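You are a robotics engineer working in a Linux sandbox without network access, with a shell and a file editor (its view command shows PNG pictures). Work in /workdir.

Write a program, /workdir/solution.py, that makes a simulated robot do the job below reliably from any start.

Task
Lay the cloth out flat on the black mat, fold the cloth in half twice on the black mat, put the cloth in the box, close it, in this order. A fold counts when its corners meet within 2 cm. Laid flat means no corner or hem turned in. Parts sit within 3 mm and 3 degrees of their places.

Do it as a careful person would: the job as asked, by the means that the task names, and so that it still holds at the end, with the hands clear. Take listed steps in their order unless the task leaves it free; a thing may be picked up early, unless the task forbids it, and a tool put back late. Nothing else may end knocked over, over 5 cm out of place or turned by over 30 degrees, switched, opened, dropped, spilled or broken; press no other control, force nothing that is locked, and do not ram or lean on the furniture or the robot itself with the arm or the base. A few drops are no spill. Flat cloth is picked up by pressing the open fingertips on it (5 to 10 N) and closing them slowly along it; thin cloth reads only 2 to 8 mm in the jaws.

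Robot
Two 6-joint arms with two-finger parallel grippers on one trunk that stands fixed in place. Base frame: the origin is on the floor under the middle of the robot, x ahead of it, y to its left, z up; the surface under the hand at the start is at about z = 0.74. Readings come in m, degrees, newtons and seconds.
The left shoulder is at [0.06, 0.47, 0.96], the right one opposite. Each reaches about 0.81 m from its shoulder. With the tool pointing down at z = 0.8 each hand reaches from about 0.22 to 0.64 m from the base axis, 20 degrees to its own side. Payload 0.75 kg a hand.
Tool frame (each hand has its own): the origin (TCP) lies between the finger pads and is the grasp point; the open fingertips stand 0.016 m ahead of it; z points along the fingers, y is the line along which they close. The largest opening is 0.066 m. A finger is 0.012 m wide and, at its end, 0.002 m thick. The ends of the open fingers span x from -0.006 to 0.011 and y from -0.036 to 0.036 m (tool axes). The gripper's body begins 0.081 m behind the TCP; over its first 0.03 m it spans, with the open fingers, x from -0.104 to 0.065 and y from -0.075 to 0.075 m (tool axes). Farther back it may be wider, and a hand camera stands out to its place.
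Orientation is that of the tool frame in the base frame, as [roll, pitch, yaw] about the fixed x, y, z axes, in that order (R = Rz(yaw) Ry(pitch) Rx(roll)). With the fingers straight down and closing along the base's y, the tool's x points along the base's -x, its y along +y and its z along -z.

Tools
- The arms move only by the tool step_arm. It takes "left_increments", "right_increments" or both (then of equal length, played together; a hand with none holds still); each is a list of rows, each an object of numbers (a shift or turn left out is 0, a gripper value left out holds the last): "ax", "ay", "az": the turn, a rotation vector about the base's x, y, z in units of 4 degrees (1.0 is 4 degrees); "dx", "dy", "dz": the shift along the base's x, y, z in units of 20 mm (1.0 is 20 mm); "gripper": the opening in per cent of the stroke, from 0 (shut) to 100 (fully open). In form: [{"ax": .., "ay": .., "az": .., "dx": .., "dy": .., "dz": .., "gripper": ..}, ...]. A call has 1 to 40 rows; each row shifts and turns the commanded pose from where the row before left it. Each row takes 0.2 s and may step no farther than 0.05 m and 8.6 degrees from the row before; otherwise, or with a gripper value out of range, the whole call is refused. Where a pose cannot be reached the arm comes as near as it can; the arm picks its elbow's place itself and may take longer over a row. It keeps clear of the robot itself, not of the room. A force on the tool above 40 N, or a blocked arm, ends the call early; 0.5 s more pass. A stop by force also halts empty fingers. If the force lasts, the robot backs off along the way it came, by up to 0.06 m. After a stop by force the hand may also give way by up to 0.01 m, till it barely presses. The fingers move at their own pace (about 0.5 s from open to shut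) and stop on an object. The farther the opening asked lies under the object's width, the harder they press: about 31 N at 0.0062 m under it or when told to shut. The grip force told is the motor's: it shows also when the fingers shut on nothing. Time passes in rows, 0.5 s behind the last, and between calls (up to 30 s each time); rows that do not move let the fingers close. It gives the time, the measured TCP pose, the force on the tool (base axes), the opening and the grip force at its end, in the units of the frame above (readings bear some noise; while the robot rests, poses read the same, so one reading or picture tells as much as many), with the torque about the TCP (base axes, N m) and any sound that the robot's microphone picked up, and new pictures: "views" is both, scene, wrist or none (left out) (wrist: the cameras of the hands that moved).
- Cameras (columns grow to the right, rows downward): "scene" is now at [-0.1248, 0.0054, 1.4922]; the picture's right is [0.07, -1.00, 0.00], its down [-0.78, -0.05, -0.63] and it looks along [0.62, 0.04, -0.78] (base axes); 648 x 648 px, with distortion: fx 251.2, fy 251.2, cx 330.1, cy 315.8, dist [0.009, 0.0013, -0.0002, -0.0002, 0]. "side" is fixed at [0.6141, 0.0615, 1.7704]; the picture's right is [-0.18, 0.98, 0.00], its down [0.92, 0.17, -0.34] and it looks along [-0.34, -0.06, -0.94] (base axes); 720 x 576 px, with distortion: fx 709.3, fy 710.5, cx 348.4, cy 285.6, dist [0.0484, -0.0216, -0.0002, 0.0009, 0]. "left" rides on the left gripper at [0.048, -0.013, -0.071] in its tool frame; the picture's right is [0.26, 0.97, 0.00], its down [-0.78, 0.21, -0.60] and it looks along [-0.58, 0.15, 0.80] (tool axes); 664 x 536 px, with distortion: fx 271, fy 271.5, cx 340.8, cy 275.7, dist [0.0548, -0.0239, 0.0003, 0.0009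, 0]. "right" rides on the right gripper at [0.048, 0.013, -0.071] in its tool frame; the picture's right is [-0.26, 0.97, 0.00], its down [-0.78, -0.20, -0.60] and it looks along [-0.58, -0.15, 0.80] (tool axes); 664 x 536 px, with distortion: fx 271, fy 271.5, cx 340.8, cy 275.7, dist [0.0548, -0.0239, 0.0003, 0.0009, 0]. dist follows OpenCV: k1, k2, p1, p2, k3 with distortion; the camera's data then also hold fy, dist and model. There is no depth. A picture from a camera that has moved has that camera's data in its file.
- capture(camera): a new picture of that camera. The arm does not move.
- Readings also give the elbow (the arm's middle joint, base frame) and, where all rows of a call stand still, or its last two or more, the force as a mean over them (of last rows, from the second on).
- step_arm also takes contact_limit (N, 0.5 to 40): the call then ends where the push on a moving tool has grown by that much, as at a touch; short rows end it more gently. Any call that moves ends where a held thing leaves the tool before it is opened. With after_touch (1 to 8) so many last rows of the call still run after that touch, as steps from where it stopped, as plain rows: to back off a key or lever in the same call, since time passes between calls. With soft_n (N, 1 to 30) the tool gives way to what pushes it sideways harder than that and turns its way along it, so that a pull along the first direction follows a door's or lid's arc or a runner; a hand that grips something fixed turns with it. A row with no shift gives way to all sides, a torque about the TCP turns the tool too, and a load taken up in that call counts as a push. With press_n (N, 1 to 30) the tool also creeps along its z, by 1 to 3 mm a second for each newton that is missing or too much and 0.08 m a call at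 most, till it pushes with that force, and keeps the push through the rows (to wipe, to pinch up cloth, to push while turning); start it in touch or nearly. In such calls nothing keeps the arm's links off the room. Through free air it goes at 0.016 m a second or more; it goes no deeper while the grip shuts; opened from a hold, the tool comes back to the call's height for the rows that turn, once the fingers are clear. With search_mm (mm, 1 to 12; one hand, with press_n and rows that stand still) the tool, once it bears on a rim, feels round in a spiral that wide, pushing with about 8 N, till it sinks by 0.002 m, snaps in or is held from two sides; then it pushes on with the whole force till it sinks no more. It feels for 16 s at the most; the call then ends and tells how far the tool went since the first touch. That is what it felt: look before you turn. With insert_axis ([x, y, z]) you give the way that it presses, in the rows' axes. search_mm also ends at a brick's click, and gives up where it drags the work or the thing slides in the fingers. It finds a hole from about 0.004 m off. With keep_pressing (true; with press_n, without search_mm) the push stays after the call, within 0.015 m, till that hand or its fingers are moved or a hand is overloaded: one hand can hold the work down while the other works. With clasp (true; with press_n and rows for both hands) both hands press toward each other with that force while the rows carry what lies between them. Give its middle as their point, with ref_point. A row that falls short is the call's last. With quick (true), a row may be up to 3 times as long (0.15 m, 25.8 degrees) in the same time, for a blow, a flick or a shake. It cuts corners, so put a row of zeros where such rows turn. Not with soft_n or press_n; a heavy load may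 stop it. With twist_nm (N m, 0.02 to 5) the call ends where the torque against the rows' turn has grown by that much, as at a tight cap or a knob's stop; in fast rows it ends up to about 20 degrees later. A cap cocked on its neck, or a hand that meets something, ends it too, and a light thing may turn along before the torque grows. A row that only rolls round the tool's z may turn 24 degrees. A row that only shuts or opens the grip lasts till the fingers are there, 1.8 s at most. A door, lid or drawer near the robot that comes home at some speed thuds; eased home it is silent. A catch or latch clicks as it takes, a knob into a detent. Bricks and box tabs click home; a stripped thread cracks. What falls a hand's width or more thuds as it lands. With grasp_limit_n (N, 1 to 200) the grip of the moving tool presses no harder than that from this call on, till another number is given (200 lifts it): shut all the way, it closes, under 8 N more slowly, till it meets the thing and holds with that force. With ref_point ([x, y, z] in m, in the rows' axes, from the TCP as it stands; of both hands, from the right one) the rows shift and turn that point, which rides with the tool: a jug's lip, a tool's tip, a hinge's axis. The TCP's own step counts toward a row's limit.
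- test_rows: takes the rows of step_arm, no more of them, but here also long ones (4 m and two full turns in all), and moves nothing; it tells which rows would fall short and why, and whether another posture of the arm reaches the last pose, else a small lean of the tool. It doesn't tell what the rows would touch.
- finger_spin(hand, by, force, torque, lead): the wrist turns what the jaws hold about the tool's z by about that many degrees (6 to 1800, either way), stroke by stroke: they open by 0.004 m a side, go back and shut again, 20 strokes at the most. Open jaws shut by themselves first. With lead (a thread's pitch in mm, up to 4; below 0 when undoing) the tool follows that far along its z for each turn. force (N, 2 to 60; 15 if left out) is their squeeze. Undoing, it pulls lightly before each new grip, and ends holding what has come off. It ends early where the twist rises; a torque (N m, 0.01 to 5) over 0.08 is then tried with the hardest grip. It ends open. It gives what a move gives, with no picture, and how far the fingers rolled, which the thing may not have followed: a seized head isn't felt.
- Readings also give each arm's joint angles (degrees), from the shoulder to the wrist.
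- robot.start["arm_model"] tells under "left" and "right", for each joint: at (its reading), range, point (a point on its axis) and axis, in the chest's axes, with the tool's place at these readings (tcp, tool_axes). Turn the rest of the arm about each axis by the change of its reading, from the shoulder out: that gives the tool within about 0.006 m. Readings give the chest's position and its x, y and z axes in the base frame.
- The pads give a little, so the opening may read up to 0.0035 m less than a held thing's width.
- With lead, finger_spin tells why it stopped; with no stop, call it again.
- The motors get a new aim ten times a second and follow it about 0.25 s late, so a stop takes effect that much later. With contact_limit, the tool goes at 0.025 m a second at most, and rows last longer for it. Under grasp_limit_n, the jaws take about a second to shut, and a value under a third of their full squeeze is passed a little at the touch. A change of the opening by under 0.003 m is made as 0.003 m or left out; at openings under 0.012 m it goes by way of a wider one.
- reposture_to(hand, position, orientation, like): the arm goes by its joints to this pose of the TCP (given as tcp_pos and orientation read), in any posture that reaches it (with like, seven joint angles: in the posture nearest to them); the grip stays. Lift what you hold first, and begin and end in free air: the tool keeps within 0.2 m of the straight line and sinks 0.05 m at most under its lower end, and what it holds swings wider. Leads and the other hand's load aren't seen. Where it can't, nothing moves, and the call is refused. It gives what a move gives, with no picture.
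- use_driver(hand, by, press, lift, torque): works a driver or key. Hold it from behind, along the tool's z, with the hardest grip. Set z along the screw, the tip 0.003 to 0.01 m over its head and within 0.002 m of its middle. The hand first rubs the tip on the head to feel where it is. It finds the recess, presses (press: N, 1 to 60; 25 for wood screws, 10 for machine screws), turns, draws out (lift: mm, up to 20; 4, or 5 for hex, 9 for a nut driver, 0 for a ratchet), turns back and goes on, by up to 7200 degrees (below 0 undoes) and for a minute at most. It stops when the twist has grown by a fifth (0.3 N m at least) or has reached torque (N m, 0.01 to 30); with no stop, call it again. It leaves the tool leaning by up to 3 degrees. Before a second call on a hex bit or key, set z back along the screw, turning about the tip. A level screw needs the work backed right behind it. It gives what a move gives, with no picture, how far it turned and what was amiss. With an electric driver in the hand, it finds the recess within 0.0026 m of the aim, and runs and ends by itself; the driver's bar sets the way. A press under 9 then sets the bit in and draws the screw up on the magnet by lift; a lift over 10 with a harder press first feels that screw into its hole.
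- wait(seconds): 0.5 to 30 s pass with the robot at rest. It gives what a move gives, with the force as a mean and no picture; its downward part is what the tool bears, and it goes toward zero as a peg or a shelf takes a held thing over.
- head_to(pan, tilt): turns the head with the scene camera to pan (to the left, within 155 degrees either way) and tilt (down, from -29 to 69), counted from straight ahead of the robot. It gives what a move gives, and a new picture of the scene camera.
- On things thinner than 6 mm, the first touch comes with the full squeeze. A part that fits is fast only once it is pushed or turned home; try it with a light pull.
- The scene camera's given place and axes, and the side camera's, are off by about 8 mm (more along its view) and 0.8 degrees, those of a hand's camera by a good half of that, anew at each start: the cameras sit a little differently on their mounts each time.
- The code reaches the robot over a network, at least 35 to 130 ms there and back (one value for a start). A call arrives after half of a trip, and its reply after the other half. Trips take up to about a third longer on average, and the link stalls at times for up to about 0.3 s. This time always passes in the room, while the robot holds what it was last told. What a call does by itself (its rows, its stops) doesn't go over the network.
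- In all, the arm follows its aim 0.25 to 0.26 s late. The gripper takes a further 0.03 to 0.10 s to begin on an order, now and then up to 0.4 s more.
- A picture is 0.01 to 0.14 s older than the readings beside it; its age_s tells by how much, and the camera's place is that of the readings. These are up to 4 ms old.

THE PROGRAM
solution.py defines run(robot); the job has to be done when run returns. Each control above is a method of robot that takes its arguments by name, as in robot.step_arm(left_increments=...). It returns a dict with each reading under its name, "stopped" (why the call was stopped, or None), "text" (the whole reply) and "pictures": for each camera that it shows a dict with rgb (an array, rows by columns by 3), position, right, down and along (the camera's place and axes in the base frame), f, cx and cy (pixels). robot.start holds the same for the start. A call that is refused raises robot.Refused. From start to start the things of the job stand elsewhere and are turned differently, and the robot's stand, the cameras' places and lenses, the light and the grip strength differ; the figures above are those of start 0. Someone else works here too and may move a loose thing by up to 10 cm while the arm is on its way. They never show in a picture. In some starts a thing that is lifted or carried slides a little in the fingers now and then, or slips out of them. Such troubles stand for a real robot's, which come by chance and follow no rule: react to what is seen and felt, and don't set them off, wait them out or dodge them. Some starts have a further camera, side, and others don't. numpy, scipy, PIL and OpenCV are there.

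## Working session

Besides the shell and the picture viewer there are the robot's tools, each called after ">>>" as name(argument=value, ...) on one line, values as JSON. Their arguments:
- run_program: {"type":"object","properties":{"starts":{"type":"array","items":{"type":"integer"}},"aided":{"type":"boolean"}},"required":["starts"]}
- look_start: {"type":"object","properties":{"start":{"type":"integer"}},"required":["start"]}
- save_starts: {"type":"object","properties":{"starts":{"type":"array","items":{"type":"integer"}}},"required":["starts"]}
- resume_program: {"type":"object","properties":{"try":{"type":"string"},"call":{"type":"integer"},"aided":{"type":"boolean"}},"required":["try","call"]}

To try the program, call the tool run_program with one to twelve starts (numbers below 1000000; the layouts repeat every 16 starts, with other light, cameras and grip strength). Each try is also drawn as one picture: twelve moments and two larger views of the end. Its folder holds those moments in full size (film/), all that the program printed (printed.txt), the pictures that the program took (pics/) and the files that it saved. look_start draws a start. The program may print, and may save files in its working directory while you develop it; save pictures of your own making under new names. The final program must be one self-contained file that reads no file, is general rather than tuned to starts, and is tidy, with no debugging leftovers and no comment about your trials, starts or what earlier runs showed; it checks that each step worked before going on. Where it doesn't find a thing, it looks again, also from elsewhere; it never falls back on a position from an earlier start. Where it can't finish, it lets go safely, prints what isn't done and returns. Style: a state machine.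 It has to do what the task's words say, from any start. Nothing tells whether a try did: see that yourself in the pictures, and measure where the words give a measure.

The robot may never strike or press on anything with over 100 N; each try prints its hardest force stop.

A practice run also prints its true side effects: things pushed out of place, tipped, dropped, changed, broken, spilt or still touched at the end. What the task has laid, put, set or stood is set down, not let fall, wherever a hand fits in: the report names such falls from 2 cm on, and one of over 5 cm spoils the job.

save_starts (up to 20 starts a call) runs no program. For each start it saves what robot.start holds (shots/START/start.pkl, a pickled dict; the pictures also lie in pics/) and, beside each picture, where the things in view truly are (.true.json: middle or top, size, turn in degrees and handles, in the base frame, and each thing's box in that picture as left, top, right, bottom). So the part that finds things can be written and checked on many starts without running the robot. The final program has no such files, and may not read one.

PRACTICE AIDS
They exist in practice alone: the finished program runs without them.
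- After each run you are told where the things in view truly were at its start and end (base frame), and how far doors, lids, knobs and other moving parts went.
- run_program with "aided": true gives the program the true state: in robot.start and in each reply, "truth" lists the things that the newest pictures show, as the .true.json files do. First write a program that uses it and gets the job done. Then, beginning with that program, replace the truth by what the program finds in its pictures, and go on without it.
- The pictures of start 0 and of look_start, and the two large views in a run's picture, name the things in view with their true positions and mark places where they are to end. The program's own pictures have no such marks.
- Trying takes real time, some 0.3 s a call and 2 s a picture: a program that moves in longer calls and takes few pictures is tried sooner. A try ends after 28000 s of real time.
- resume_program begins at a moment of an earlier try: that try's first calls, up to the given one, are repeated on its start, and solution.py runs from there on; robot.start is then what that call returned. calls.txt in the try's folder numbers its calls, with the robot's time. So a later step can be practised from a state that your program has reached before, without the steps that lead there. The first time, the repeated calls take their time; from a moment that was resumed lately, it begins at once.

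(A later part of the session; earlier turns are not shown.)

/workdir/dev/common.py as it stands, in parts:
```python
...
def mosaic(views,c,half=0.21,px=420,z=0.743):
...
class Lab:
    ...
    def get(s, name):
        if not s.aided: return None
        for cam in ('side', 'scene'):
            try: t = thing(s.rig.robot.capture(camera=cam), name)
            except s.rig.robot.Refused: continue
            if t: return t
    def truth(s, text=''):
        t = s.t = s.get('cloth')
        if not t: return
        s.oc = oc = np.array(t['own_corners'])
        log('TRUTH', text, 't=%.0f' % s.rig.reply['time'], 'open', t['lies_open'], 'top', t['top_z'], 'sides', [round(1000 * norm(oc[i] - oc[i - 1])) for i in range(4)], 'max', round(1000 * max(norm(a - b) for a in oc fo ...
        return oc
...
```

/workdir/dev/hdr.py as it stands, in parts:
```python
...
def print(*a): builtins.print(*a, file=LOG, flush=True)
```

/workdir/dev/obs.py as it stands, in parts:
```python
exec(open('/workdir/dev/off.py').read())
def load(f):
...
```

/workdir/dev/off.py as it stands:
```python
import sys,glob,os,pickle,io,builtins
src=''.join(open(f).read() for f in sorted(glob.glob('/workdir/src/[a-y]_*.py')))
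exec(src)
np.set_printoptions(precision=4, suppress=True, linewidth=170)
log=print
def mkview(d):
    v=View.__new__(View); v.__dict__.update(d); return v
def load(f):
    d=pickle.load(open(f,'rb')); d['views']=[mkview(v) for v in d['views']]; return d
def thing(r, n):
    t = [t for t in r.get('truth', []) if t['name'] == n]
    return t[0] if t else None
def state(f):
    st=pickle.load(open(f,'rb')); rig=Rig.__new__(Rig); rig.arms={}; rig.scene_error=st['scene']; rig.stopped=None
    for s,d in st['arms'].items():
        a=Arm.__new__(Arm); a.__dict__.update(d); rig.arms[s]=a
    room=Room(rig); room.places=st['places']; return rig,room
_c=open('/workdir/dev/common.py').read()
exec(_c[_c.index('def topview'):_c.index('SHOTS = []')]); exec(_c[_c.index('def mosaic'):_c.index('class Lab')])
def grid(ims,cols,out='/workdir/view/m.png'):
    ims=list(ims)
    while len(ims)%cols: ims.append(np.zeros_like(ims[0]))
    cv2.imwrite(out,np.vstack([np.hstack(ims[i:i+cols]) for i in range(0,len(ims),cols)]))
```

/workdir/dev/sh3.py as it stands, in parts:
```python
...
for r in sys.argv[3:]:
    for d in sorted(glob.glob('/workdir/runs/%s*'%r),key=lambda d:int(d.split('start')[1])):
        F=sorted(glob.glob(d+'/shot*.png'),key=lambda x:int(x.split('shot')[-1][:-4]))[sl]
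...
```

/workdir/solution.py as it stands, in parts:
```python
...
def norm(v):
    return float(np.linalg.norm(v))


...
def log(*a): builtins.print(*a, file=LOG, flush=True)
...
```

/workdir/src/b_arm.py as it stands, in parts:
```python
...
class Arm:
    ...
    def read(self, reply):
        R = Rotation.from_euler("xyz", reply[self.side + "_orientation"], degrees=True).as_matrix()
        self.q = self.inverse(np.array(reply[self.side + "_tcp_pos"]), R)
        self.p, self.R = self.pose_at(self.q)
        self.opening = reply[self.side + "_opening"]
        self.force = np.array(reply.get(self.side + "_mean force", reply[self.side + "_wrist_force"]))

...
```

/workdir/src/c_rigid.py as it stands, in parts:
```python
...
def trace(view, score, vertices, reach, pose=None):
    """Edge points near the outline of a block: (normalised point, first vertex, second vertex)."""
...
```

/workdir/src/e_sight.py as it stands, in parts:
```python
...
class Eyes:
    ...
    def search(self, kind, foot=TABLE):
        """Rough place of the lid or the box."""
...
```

```bash
cd /workdir && cat > dev/sh4.py <<'P'
"""sh4.py W PATTERN RUNPREFIX... : mosaics of the snaps whose text matches, one row per start"""
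import sys,re
sys.path.insert(0,'/workdir/dev')
exec(open('/workdir/dev/off.py').read())
W=int(sys.argv[1]); pat=sys.argv[2]; rows=[]
for r in sys.argv[3:]:
    for d in sorted(glob.glob('/workdir/runs/%s*'%r),key=lambda d:int(d.split('start')[1])):
        I=[]
        for f in sorted(glob.glob(d+'/snap*.pkl')):
            s=load(f)
            if not re.search(pat,s['text']) or not s['truth'] or len(s['views'])<2: continue
            oc=np.array(s['truth']['own_corners']); c=np.array(s['truth']['centre'][:2])
            im,px=mosaic(s['views'],c,float(os.environ.get('H',0.2)),W)
            for i,p in enumerate(oc): cv2.circle(im,px(p),2,(0,0,255),-1); cv2.putText(im,str(i),(px(p)[0]+4+9*(i%2),px(p)[1]+12*(i//2)),0,0.45,(255,255,255),1)
            cv2.putText(im,d.split('start')[1]+' '+f[-6:-4]+' '+s['text'],(3,14),0,0.5,(255,255,255),1); I.append(im)
        rows+=I
grid(rows,int(os.environ.get('C',5))); print(len(rows))
P
C=5 python3 dev/sh4.py 360 'fold1|fold2' 059
```

```text
13
```

View /workdir/view/m.png

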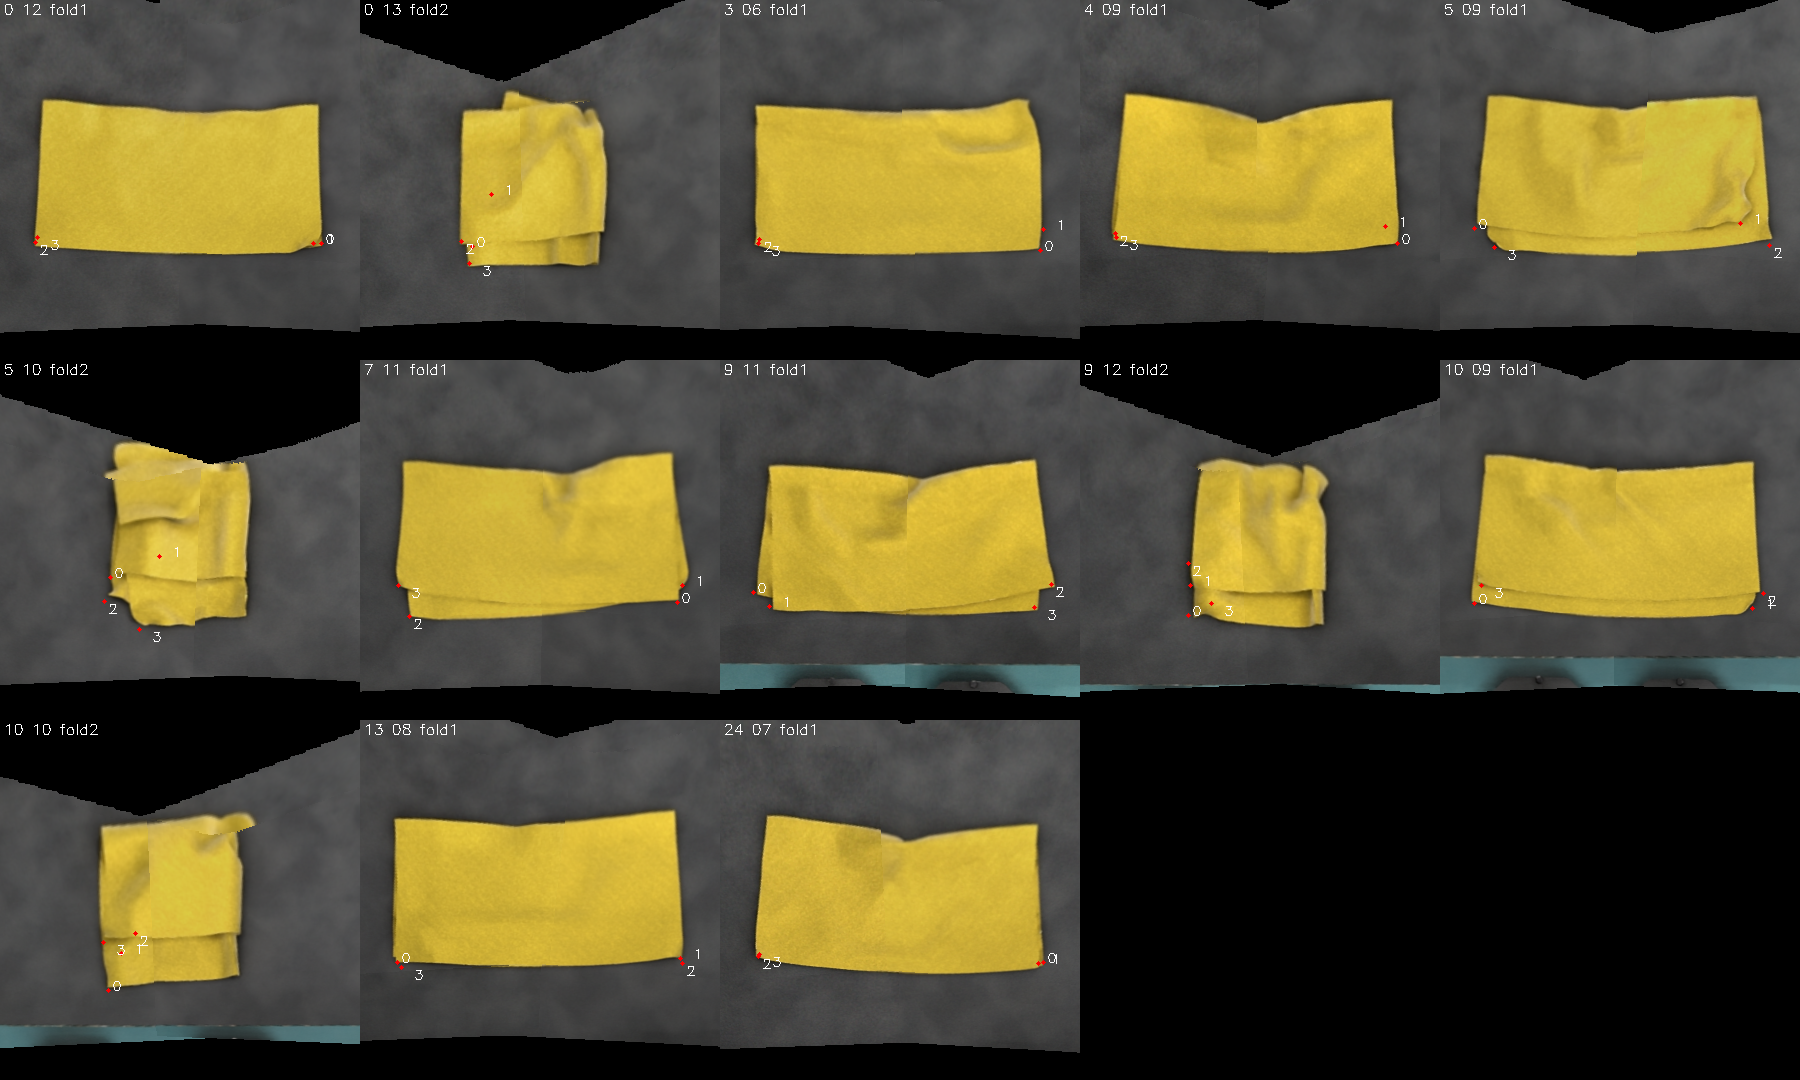

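```bash
cd /workdir && for r in $(ls runs | sed 's/_.*//' | uniq); do d=$(ls -d runs/${r}_* | head -1); n=$(ls -d runs/${r}_* | wc -l); echo "$r n=$n $(basename $d) $(grep -o '^def [a-z_0-9]*' $d/solution.py | tail -6 | cut -c5- | tr '\n' ' ')"; done | tail -45; wc -l dev/e*.py dev/fold.py | sort -k2 -V | awk '{printf "%s:%s ", $2,$1}'
```

```text
015 n=12 015_start0 pinch shut pinch slide show_corners run 
016 n=1 016_start7 pinch slide show_corners mosaic natural_lay run 
017 n=1 017_start7 pinch slide show_corners mosaic mid_fold run 
018 n=1 018_start7 mosaic mid_fold strip_of second_fold stow run 
019 n=1 019_start7 mosaic quad mid_fold lean_away second_fold run 
020 n=1 020_start7 mid_fold lean_away second_fold pair_poses pair_land run 
021 n=1 021_start7 second_fold pair_poses pair_land gather try_lift run 
022 n=1 022_start7 pair_poses pair_land gather try_lift close_up run 
023 n=1 023_start7 pair_poses pair_land gather try_lift close_up run 
024 n=1 024_start7 pair_land gather try_lift close_up stow run 
025 n=1 025_start7 pair_land gather try_lift close_up stow run 
026 n=1 026_start7 pair_land gather try_lift close_up stow run 
027 n=1 027_start7 slide show_corners mosaic quad _cu run 
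028 n=1 028_start7 slide show_corners mosaic quad _cu run 
029 n=1 029_start7 show_corners mosaic quad _cu once run 
030 n=1 030_start7 show_corners mosaic quad _cu once run 
031 n=1 031_start7 quad _cu once twin_grips twice run 
032 n=1 032_start7 _cu once twin_grips twice real_tips run 
033 n=1 033_start7 _cu once twin_grips twice real_tips run 
034 n=1 034_start7 _near once lean_grip twice real_tips run 
035 n=1 035_start7 once lean_grip twice real_tips slide_box run 
036 n=1 036_start7 once lean_grip twice real_tips slide_box run 
037 n=1 037_start7 lean_grip twice real_tips slide_box flip run 
038 n=1 038_start7 mosaic quad _cu _near twice run 
039 n=1 039_start7 mosaic quad _cu _near twice run 
040 n=1 040_start7 glide tamp drag squeeze check run 
041 n=1 041_start7 drag squeeze check squeeze_grip stow run 
042 n=1 042_start7 check squeeze_grip stow twice edge_at run 
043 n=1 043_start7 level_poses both approach twice edge_at run 
044 n=1 044_start7 level_poses both approach twice edge_at run 
045 n=1 045_start7 show_corners mosaic quad _cu _near run 
046 n=1 046_start7 twice edge_at plan_flip twice strip_corners run 
047 n=1 047_start7 twice edge_at plan_flip twice strip_corners run 
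048 n=1 048_start7 edge_at plan_flip twice strip_corners trial run 
049 n=1 049_start7 both approach twice edge_at twice run 
050 n=1 050_start7 edge_at plan_flip twice strip_corners trial run 
051 n=1 051_start7 approach twice edge_at twice midline run 
052 n=1 052_start7 save_state load_state topview shot mosaic run 
053 n=1 053_start7 save_state load_state topview shot mosaic run 
054 n=1 054_start7 save_state load_state topview shot mosaic run 
055 n=1 055_start7 run 
056 n=12 056_start0 topview shot mosaic setup clear run 
057 n=12 057_start0 topview shot mosaic setup clear run 
058 n=1 058_start6 clear plough iron corners_shot iron_corner run 
059 n=12 059_start0 setup clear guard look cloth_part run 
dev/e1.py:17 dev/e2.py:17 dev/e3.py:16 dev/e4.py:14 dev/e5.py:23 dev/e6.py:41 dev/e7.py:31 dev/e8.py:23 dev/e9.py:54 dev/e10.py:25 dev/e11.py:23 dev/e12.py:26 dev/e13.py:125 dev/e14.py:34 dev/e15.py:9 dev/e16.py:6 dev/e17.py:5 dev/e18.py:7 dev/e19.py:8 dev/e20.py:8 dev/e21.py:7 dev/e22.py:8 dev/e23.py:5 dev/e24.py:4 dev/e25.py:8 dev/e26.py:7 dev/e27.py:21 dev/e28.py:4 dev/e29.py:20 dev/e30.py:4 dev/e31.py:17 dev/e32.py:8 dev/e33.py:17 dev/e34.py:27 dev/e35.py:26 dev/e36.py:9 dev/e37.py:53 dev/fold.py:129 total:886 
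```

```bash
cd /workdir && cat dev/fold.py | cut -c1-220; grep -n "out of reach" -r runs/059_start13/trace.txt runs/059_start3/trace.txt runs/059_start7/trace.txt | cut -c1-400
```

```text
def mid_fold(L, mode, way=-1, inset=0.012, opening=0.05, press=7.0, release='plain'):
    rig, room, h = L.rig, L.room, L.h
    c = quad(Outline(L.views)); m = {'left': (c[0] + c[3]) / 2, 'right': (c[1] + c[2]) / 2}; u = unit(m['left'] - m['right'])
    if mode == 'along':
        G = {k: room.grip(k, m[k] - u * SIGN[k] * inset, heading(u) + 90, opening, leeway=0) for k in SIDES}
    else:
        G = {k: room.grip(k, m[k] - u * SIGN[k] * (opening / 2 - 0.005), heading(u), opening, leeway=0) for k in SIDES}
    log('GRIPS', {k: (round(g[0]), round(g[2])) for k, g in G.items()})
    ok = h.pinch(G, opening); log('PINCH', ok, [rig.arms[k].opening for k in SIDES])
    if not ok: h.let_go(SIDES); return False
    d = h.span(); rot = wrap(90 - heading(h.tip('left') - h.tip('right'))); mid = (h.tip('left') + h.tip('right')) / 2
    for k in SIDES: h.closing[k] += rot
    yc = mid[1]; x1 = 0.30 if way < 0 else 0.455; x0 = x1 - way * 0.20
    h.carry({k: [at_height(h.tip(k), 0.84), [x0, yc + d / 2 * SIGN[k], 0.915]] for k in SIDES}, step=0.015)
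    L.truth('hang'); L.side_shot('hang')
    h.carry({k: [[a, yc + d / 2 * SIGN[k], z] for a, z in ((x0 + way * 0.03, 0.875), (x1 - way * 0.04, 0.775), (x1, 0.76))] for k in SIDES}, step=0.015)
    L.truth('low')
    poses = {k: L.upright(k, [x1, yc + d / 2 * SIGN[k], TABLE]) for k in SIDES}
    if release == 'plain':
        rig.go({k: raised(p, 0.010) for k, p in poses.items()}); h.let_go(SIDES, 0.05)
    else:
        h.touch_down(poses, 6.0); slide(rig, {k: np.zeros(2) for k in SIDES}, (0.003, 0.05), 6.0)
        h.keep_going({k: [raised((rig.arms[k].p, rig.arms[k].R), 0.08)] for k in SIDES}, step=0.015)
    return True


def lean_away(L, side, away, deg, lift=0.008):
    a = L.rig.arms[side]; R = turn(at_height(across(away) * deg, 0)) @ a.R
    return L.h.tip(side) + UP * lift - R @ [0.002, 0, TIP], R

def second_fold(L, bite=0.035, way=-1):
    rig, room, h = L.rig, L.room, L.h
    c = quad(Outline(L.views)); near, far = (c[0] + c[1]) / 2, (c[2] + c[3]) / 2; v = unit(far - near)
    op = bite + 0.008
    gl = room.grip('left', near + v * (bite - op / 2), heading(v), op, leeway=0)
    gr = room.grip('right', far - v * 0.006, heading(v) + 90, 0.05, leeway=0)
    log('GRIPS', gl[0], gl[2], gr[0], gr[2])
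    rig.park(); h.closing['right'] = gr[2]
    rig.swing({'right': raised(gr[1], 0.08)}, 0.05); h.touch_down({'right': gr[1]}); h.shut(['right'])
    for deg in range(0, 50, 5):
        pose = lean_away(L, 'right', unit(v + across(v) * -1.0), deg)
        if room.apart({'right': pose, 'left': gl[1]}) > 0.015: break
    log('lean', deg, rig.arms['right'].margin(*pose), room.apart({'right': pose, 'left': gl[1]}), rig.arms['right'].opening)
    h.keep_going({'right': [pose]}); h.closing['left'] = gl[2]
    close_up(L, 'right', 'fold edge')
    gather(L, 'left', near, v, bite, 0.002, extra=2); close_up(L, 'left', 'open edge')
    log('PINCH', [rig.arms[k].opening for k in SIDES]); pass
    pair_land(L, way); return True

def pair_poses(L, tips, closings, near=None):
    """reachable poses with both fingertips at tips, the hands clear of each other"""
    room = L.room; options = {}
    for k in SIDES:
        arm = L.rig.arms[k]; options[k] = []
        for lean in (0, 12, 24, 36, 48):
            for az in (range(0, 360, 30) if lean else (0,)):
                R = turn(at_height(-across(direction(az)) * lean, 0)) @ hand_axes(closings[k]); p = tips[k] - R @ [0.002, 0, TIP]
                if arm.margin(p, R) > 3 and room.clearance(p, R) > 0.008:
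                    options[k].append((lean + (0.6 * norm(turn_vector(R @ near[k][1].T)) if near else 0), (p, R)))
    pairs = sorted(((a[0] + b[0], {'left': a[1], 'right': b[1]}) for a in options['left'] for b in options['right']), key=lambda x: x[0])
    for cost, poses in pairs:
        if room.apart(poses) > 0.018: return poses
    raise Trouble('no pair')

def pair_land(L, way, y=-0.06):
    rig, room, h = L.rig, L.room, L.h
    T = {k: h.tip(k) for k in SIDES}; mid = (T['left'] + T['right']) / 2
    yaw = wrap(90 - heading(T['left'] - T['right'])); x1 = 0.31 if way < 0 else 0.46; x0 = x1 - way * 0.2
    last = {k: (rig.arms[k].p.copy(), rig.arms[k].R.copy()) for k in SIDES}
    def go(*steps):
        nonlocal last
        B = []
        for at, a in steps:
            last = pair_poses(L, {k: np.asarray(at) + rot_z(a) @ ((T[k] - mid) * [1, 1, 0]) for k in SIDES}, {k: h.closing[k] + a for k in SIDES}, last); B.append(last)
        log('leans', [[round(lean_of(b[k])) for k in SIDES] for b in B])
        h.keep_going({k: [b[k] for b in B] for k in SIDES}, step=0.015, twist=4); log('held', [rig.arms[k].opening for k in SIDES], h.span(), rig.stopped)
    go((mid + [0, 0, 0.04], 0), (mid + [0, 0, 0.18], 0)); L.truth('up'); pass
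    go(*[((1 - t) * (mid + [0, 0, 0.18]) + t * np.array([x0, y, 0.92]), yaw * t) for t in (0.25, 0.5, 0.75, 1)]); L.truth('hang'); L.side_shot('hang')
    go(([x0 + way * 0.03, y, 0.88], yaw), ([x1 - way * 0.04, y, 0.78], yaw), ([x1, y, 0.757], yaw)); L.truth('low')
    h.let_go(SIDES, 0.04)

def gather(L, side, edge, v, bite, thick, force=7.0, gap=0.008, still=1.0, extra=0.0, rows=12, least=0, film=False):
    """edge pinch: the inner finger rests on the stack, the outer one sweeps along the mat"""
    rig, room, h = L.rig, L.room, L.h; a = rig.arms[side]
    op = bite + gap; mid = edge + v * (bite - op / 2)
    closing = room.natural(side, mid, heading(v)); base = room.pose(side, at_height(mid, TABLE), closing, op, least=least); h.closing[side] = closing
    def pose(o, base):
        tilt = math.degrees(math.asin(min(0.25, thick / max(o + 0.002, 1e-3)))) + extra
        R = turn(at_height(-across(v) * tilt, 0)) @ base[1]
        tip = tip_of(base) + at_height(v * (op - o) / 2 * still, 0)
        return tip - R @ [0.002, 0, TIP], R
    first = raised(pose(op, base), thick / 2)
    rig.swing({side: raised(first, 0.07)}, op, rest=0); h.touch_down({side: first}, force)
    dz = a.p[2] - pose(op, base)[0][2]; log('  down', round(dz * 1000, 1), a.force, round(lean_of(base)))
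    todo = list(np.r_[np.linspace(op, 0, rows + 1)[1:], 0, 0])
    if film:
        close_up(L, side, 'down')
        for part in (todo[:4], todo[4:8]):
            rig.play({side: [(a.joints_for(*raised(pose(o, base), dz)), o, force) for o in part]}, contact=True); close_up(L, side, '%.3f' % a.opening)
        todo = todo[8:]
    for _ in range(8):
        if rig.play({side: [(a.joints_for(*raised(pose(o, base), dz)), o, force) for o in todo]}, contact=True): break
        log('   stop', rig.stopped[:70], a.opening); todo = [o for o in todo if o < a.opening] or [0, 0]
    log('  gathered', a.opening, ((a.p - raised(pose(0, base), dz)[0]) * 1000).round(1))

def try_lift(L, side, text, up=0.07):
    rig, h = L.rig, L.h; a = rig.arms[side]; here = (a.p.copy(), a.R.copy()); o = [a.opening]
    for z in (0.02, up):
        h.keep_going({side: [raised(here, z)]}, step=0.012); o.append(a.opening)
    log('RESULT', text, o)
    close_up(L, side, text)
    h.keep_going({side: [raised(here, 0.004)]}, step=0.015)
    rig.play({side: [(a.goal, o, 0) for o in (0.01, 0.02, 0.03, 0.04, 0.04)]}); h.keep_going({side: [raised(here, 0.08)]})

def close_up(L, side, text):
    v = L.rig.look(side); u = v.project(L.h.tip(side))[0].astype(int)
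    shot(cv2.resize(v.rgb[u[1] - 130:u[1] + 110, u[0] - 150:u[0] + 150, ::-1], None, fx=1.5, fy=1.5), text)

def stow(L, point, out, bite, length, diagonal=False):
    rig, room, h = L.rig, L.room, L.h
    gather(L, 'left', point, -out, bite, 0.004, extra=2); close_up(L, 'left', 'held')
    box = room.places['box']; v = min([direction(box[2] + 45 * diagonal + 90 * k) for k in range(4)], key=lambda v: abs(wrap(heading(v) - heading(out))))
    top = TABLE + BOX_HEIGHT + length + 0.03
    h.carry({'left': [at_height(h.tip('left')[:2] - out * 0.05, 0.82), at_height(h.tip('left')[:2] - out * 0.09, top)]}, step=0.015); L.truth('hang'); L.side_shot('hang %.4f' % rig.arms['left'].opening)
    h.closing['left'] += wrap(heading(v) - heading(out))
    b = box[:2]; s0 = -(length + bite) / 2 - 0.005; s1 = s0 + length + 0.015
    h.carry({'left': [at_height(b + v * (s0 + 0.02), top), at_height(b + v * (s0 + 0.01), 0.745 + length + 0.01)]}, step=0.015); L.truth('over')
    h.carry({'left': [at_height(b + v * s, z) for s, z in ((s0 + 0.03, 0.745 + length - 0.02), (s1 - 0.025, 0.785), (s1, 0.762))]}, step=0.012, without=('box',)); L.truth('low')
    h.let_go(['left'], 0.025); return True
```

```bash
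cd /workdir; for n in 016 017 018 019 020 021 022 023 024 025 026 027 028 029 030 031 032 033 034 035 036; do d=$(ls -d runs/${n}_*); echo "== $n"; W=130 dev/lg $d/log.txt | grep "TRUTH\|RESULT" | sed 's/\[\[.*$//; s/TRUTH //; s/t=[0-9]* //; s/top [0-9.]* //' | tail -5; done
```

```text
== 016
begin open 0.88 
hang open 0.13 
low open 0.96 
20 spread open 0.99 
40 spread open 0.92 
== 017
begin open 0.99 
hang open 0.1 
low open 0.49 
along open 0.53 
== 018
fold2 open 0.24 
hang open 0.14 
over open 0.17 
low open 0.3 
box open 0.31 
== 019
low open 0.47 
along open 0.49 
hang open 0.14 
low open 0.16 
fold2 open 0.18 
== 020
begin open 0.49 
up open 0.15 
hang open 0.15 
low open 0.35 
fold2 open 0.37 
== 021
after open 0.49 
RESULT 0.002 1 [0.0038, 0.0026, 0.0026]
RESULT 0.002 4 [0.0048, 0.0019, 0.0019]
RESULT 0.004 2 [0.0024, 0.0024, 0.0024]
after open 0.46 
== 022
RESULT 0.04 1 [0.0026, 0.0026, 0.0026]
RESULT 0.055 2 [0.0036, 0.0034, 0.0034]
RESULT 0.03 2 [0.0034, 0.0029, 0.0029]
== 023
begin open 0.49 
up open 0.13 
hang open 0.12 
low open 0.26 
fold2 open 0.27 
== 024
begin open 0.27 
hang open 0.12 
over open 0.23 
low open 0.32 
box open 0.33 
== 025
begin open 0.99 
pressed far right open 0.99 
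stroked far right open 0.99 
pressed near right open 0.99 
== 026
far right open 0.99 
near left open 0.99 
far left open 0.99 
near right open 1.0 
after open 1.0 
== 027
fold2 [0.0024, 0.0017] open 0.25 
fold2 open 0.26 
hang 0.0031 open 0.1 
over open 0.1 
box open 0.24 
== 028
fold2 [0.0029, 0.0019] open 0.15 
fold2 [0.0029, 0.0019] open 0.13 
fold2 [0.0029, 0.0019] open 0.25 
fold2 open 0.25 
box open 0.25 
== 029
begin open 1.0 
fold1 open 0.2 
== 030
begin open 1.0 
hang1 open 0.1 
fold1 open 0.5 
== 031
fold1 open 0.5 
fold2 open 0.49 
== 032
held open 0.45 
hang open 0.07 
half open 0.31 
over open 0.24 
fold2 open 0.24 
== 033
begin open 1.0 
hang1 open 0.12 
fold1 open 0.52 
== 034
fold1 open 0.52 
== 035
begin open 1.0 
hang1 open 0.11 
fold1 open 0.5 
== 036
held open 0.48 
apex open 0.37 
over open 0.27 
open open 0.27 
fold2 open 0.27 
```

```bash
cd /workdir && for n in 037 038 039 040 041 042 043 044 045 046 047 048 049 050 051; do d=$(ls -d runs/${n}_*); echo "== $n"; W=130 dev/lg $d/log.txt | grep "TRUTH\|RESULT" | sed 's/\[\[.*$//; s/TRUTH //; s/t=[0-9]* //; s/top [0-9.]* //' | tail -7; done; for f in dev/e2[7-9].py dev/e3[0-3].py; do echo "## $f"; grep '"""\|^def ' $f | cut -c1-160; done
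```

```text
== 037
fold1 open 0.5 
held open 0.45 
apex open 0.3 
above open 0.24 
over open 0.24 
open open 0.25 
fold2 open 0.25 
== 038
fold1 open 0.5 
fold2 [0.0024, 0.0019] open 0.11 
fold2 [0.0024, 0.0019] open 0.25 
fold2 open 0.27 
== 039
fold1 open 0.5 
fold2 [0.001, 0.0019] open 0.14 
fold2 [0.001, 0.0019] open 0.28 
fold2 open 0.28 
== 040
dragged open 0.26 
drag1 open 0.26 
tamped open 0.24 
tamp2 open 0.25 
squeezed 0.0062 open 0.23 
squeeze open 0.24 
end open 0.24 
== 041
begin open 0.24 
held open 0.23 
hang 0.0031 open 0.11 
over open 0.11 
down open 0.18 
stowed open 0.2 
== 042
fold1 open 0.5 
dragged open 0.49 
fold2 open 0.48 
T open 0.48 
== 043
held open 0.46 
fold2 [0.0019, 0.0019] open 0.11 
fold2 [0.0019, 0.0019] open 0.3 
fold2 open 0.33 
T open 0.33 
== 044
hang1 open 0.14 
fold1 open 0.51 
held open 0.45 
fold2 [0.0024, 0.0019] open 0.12 
fold2 [0.0024, 0.0019] open 0.25 
fold2 open 0.27 
T open 0.27 
== 045
== 046
hang1 open 0.12 
fold1 open 0.5 
A held open 0.48 
apex open 0.3 
over open 0.23 
fold2 open 0.24 
T open 0.24 
== 047
f1 open 0.5 
A held open 0.45 
apex open 0.27 
over open 0.21 
fold2 open 0.21 
T open 0.21 
== 048
f1 open 0.5 
flat 26 0.0022 open 0.47 
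flat 18 0.0022 open 0.47 
edge 26 0.0024 open 0.48 
edge 3 0.0024 open 0.47 
== 049
flat open 1.0 
hang1 open 0.11 
fold1 open 0.5 
retreat open 0.48 
fold2 open 0.48 
T open 0.48 
== 050
f1 open 0.5 
lean 30 9 0.0024 open 0.47 
lean 18 14 0.0084 open 0.46 
lean 36 16 0.0024 open 0.46 
== 051
retreat open 0.49 
held open 0.45 
fold2 [0.0017, 0.0019] open 0.1 
fold2 [0.0017, 0.0019] open 0.24 
fold2 [0.0017, 0.0019] open 0.25 
fold2 open 0.25 
T open 0.25 
## dev/e27.py
def run(robot):
## dev/e28.py
def run(robot):
## dev/e29.py
def trial(L, side, g, force, text, lift=0.04):
def run(robot):
## dev/e30.py
def run(robot):
## dev/e31.py
def trial(L, side, g, force, text, lift=0.04):
def run(robot):
## dev/e32.py
def run(robot):
## dev/e33.py
def run(robot):
```

```bash
cd /workdir && python3 - <<'P'
import glob,re,numpy as np
for n in range(18,52):
    d=glob.glob('runs/%03d_*'%n)[0]; out=[]
    for l in open(d+'/log.txt'):
        if l.startswith('TRUTH'):
            m=re.search(r'(\[\[.*\]\])',l)
            if not m: continue
            try: oc=np.array(eval(m.group(1)))
            except: continue
            name=l.split(' t=')[0][6:][:14]
            D=sorted(round(1000*np.linalg.norm(oc[i]-oc[j])) for i in range(4) for j in range(i))
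            if D[-1]<120 and 'hang' not in name: out.append('%s:%d'%(name,D[-1]))
    print(n,' '.join(out))
P
sed -n '/^def twice/,/^def [a-su-z]/p' runs/037_start7/solution.py | cut -c1-200 | head -60
```

```text
18 
19 low:81 fold2:94
20 
21 
22 
23 up:70 low:46 fold2:46
24 begin:46
25 
26 
27 fold2 [0.0024,:60 fold2 [0.0024,:40 fold2:39 over:58
28 fold2 [0.0029,:87 fold2 [0.0029,:92 fold2 [0.0029,:79 fold2 [0.0029,:68 fold2:69 box:69
29 
30 
31 
32 over:61 fold2:57
33 
34 
35 
36 
37 above:70 over:53 open:44 fold2:42
38 fold2 [0.0024,:49 fold2 [0.0024,:38 fold2:39
39 
40 begin:39 tamped:39 tamp1:39 dragged:26 drag1:25 tamped:22 tamp2:22 squeezed 0.006:18 squeeze:14 end:14
41 begin:14 held:25 over:26 down:26 stowed:19
42 
43 
44 fold2 [0.0024,:74 fold2 [0.0024,:74 fold2:74 T:74
45 
46 
47 over:119 fold2:119 T:119
48 
49 
50 
51 fold2 [0.0017,:35 fold2 [0.0017,:18 fold2 [0.0017,:34 fold2:34 T:34
def twice(s, c, bite=0.035, release='pressed', skew=30, pitch=0):
    hands, room, rig = s.hands, s.room, s.rig
    d = unit(c[0] + c[1] - c[2] - c[3]); e = unit(c[3] - c[2])
    inward = {'left': direction(heading(d) + skew), 'right': direction(heading(d) - skew)}
    src = {'left': c[3], 'right': c[2]}; dst = {'left': c[0], 'right': c[1]}
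    grips = [lean_grip(room, k, src[k] - e * SIGN[k] * 0.009, inward[k], bite + 0.012, bite, 2) for k in SIDES]
    log('grips', [(round(g.closing), round(lean_of(g.pose))) for g in grips], room.apart({g.side: g.at(0) for g in grips}))
    if not hands.pinch(grips, lift=0.01): hands.let_go(SIDES); return False
    JOB.close_up('left', 'P'); JOB.close_up('right', 'A'); JOB.truth('held')
    H = {k: src[k] - e * SIGN[k] * 0.009 + inward[k] * bite for k in SIDES}
    mirror = lambda v: v - 2 * d * (v @ d)
    G = {k: dst[k] + mirror(H[k] - src[k]) for k in SIDES}
    out = {k: -mirror(inward[k]) for k in SIDES}
    closing = {g.side: g.closing for g in grips}
    route = [{side: hands.pose(side) for side in SIDES}]
    for t, z in ((0.12, 0.04), (0.33, 0.085), (0.5, 0.10), (0.7, 0.085), (0.88, 0.05), (1, 0.018)):
        axes = {k: leaned(hand_axes(closing[k] - SIGN[k] * 2 * skew * t), -d, pitch * t) for k in SIDES}
        route.append(room.pair({k: at_height(H[k] + (G[k] - H[k]) * t, TABLE + z) for k in SIDES}, axes, route[-1], 'left'))
    log('  leans', [[round(lean_of(b[k])) for k in SIDES] for b in route])
    hands.keep_going({side: [poses[side] for poses in route[1:4]] for side in SIDES}, step=0.012, twist=4.0); JOB.truth('apex'); JOB.side_shot('apex')
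    hands.keep_going({side: [poses[side] for poses in route[4:]] for side in SIDES}, step=0.012, twist=4.0)
    rig.settle(route[-1]); JOB.truth('over'); JOB.close_up('left', 'P'); JOB.close_up('right', 'A')
    if release == 'pressed':
        land = {k: raised(route[-1][k], -0.012) for k in SIDES}
        hands.touch_down(land, 3.0, settle=False)
        opens = np.linspace(0, 0.04, 9)
        hands.rub({k: [((land[k][0] + at_height(out[k] * o / 2, 0), land[k][1]), o) for o in opens] for k in SIDES}, 3.0)
        JOB.truth('open'); JOB.close_up('left', 'P'); JOB.close_up('right', 'A')
        hands.lift_off(SIDES)
    else:
        hands.let_go(SIDES, 0.03)
    return True
Folder.twice = twice

def real_tips(o):
```

```bash
cd /workdir && cat > dev/sh5.py <<'P'
import sys,re
exec(open('/workdir/dev/off.py').read())
W=int(sys.argv[1]); I=[]
for d in sorted(glob.glob('/workdir/runs/%s*'%sys.argv[2]),key=lambda d:int(d.split('start')[1])):
    F=sorted(glob.glob(d+'/snap*.pkl')); S=[load(f) for f in F]
    ks=[k for k,s in enumerate(S) if s['text']=='fold1']
    if not ks: continue
    s=S[ks[0]-1]; oc=np.array(s['truth']['own_corners']); c=oc[:,:2].mean(0)
    im,px=mosaic(s['views'],c,0.19,W)
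    for i,p in enumerate(oc): cv2.circle(im,px(p),2,(0,0,255),-1); cv2.putText(im,str(i),(px(p)[0]+4,px(p)[1]),0,0.45,(255,255,255),1)
    for l in open(d+'/trace.txt'):
        if 'touch_down<gather<pinch<once' in l: last=l
    for m in re.findall(r'\[ *(0\.\d+) +(-?0\.\d*) +0\.7\d* *\]',last): cv2.circle(im,px([float(m[0]),float(m[1])]),4,(255,0,0),-1)
    cv2.putText(im,d.split('start')[1],(3,14),0,0.5,(255,255,255),1); I.append(im)
grid(I,3)
P
python3 dev/sh5.py 520 059
```

```text
(no output)
```

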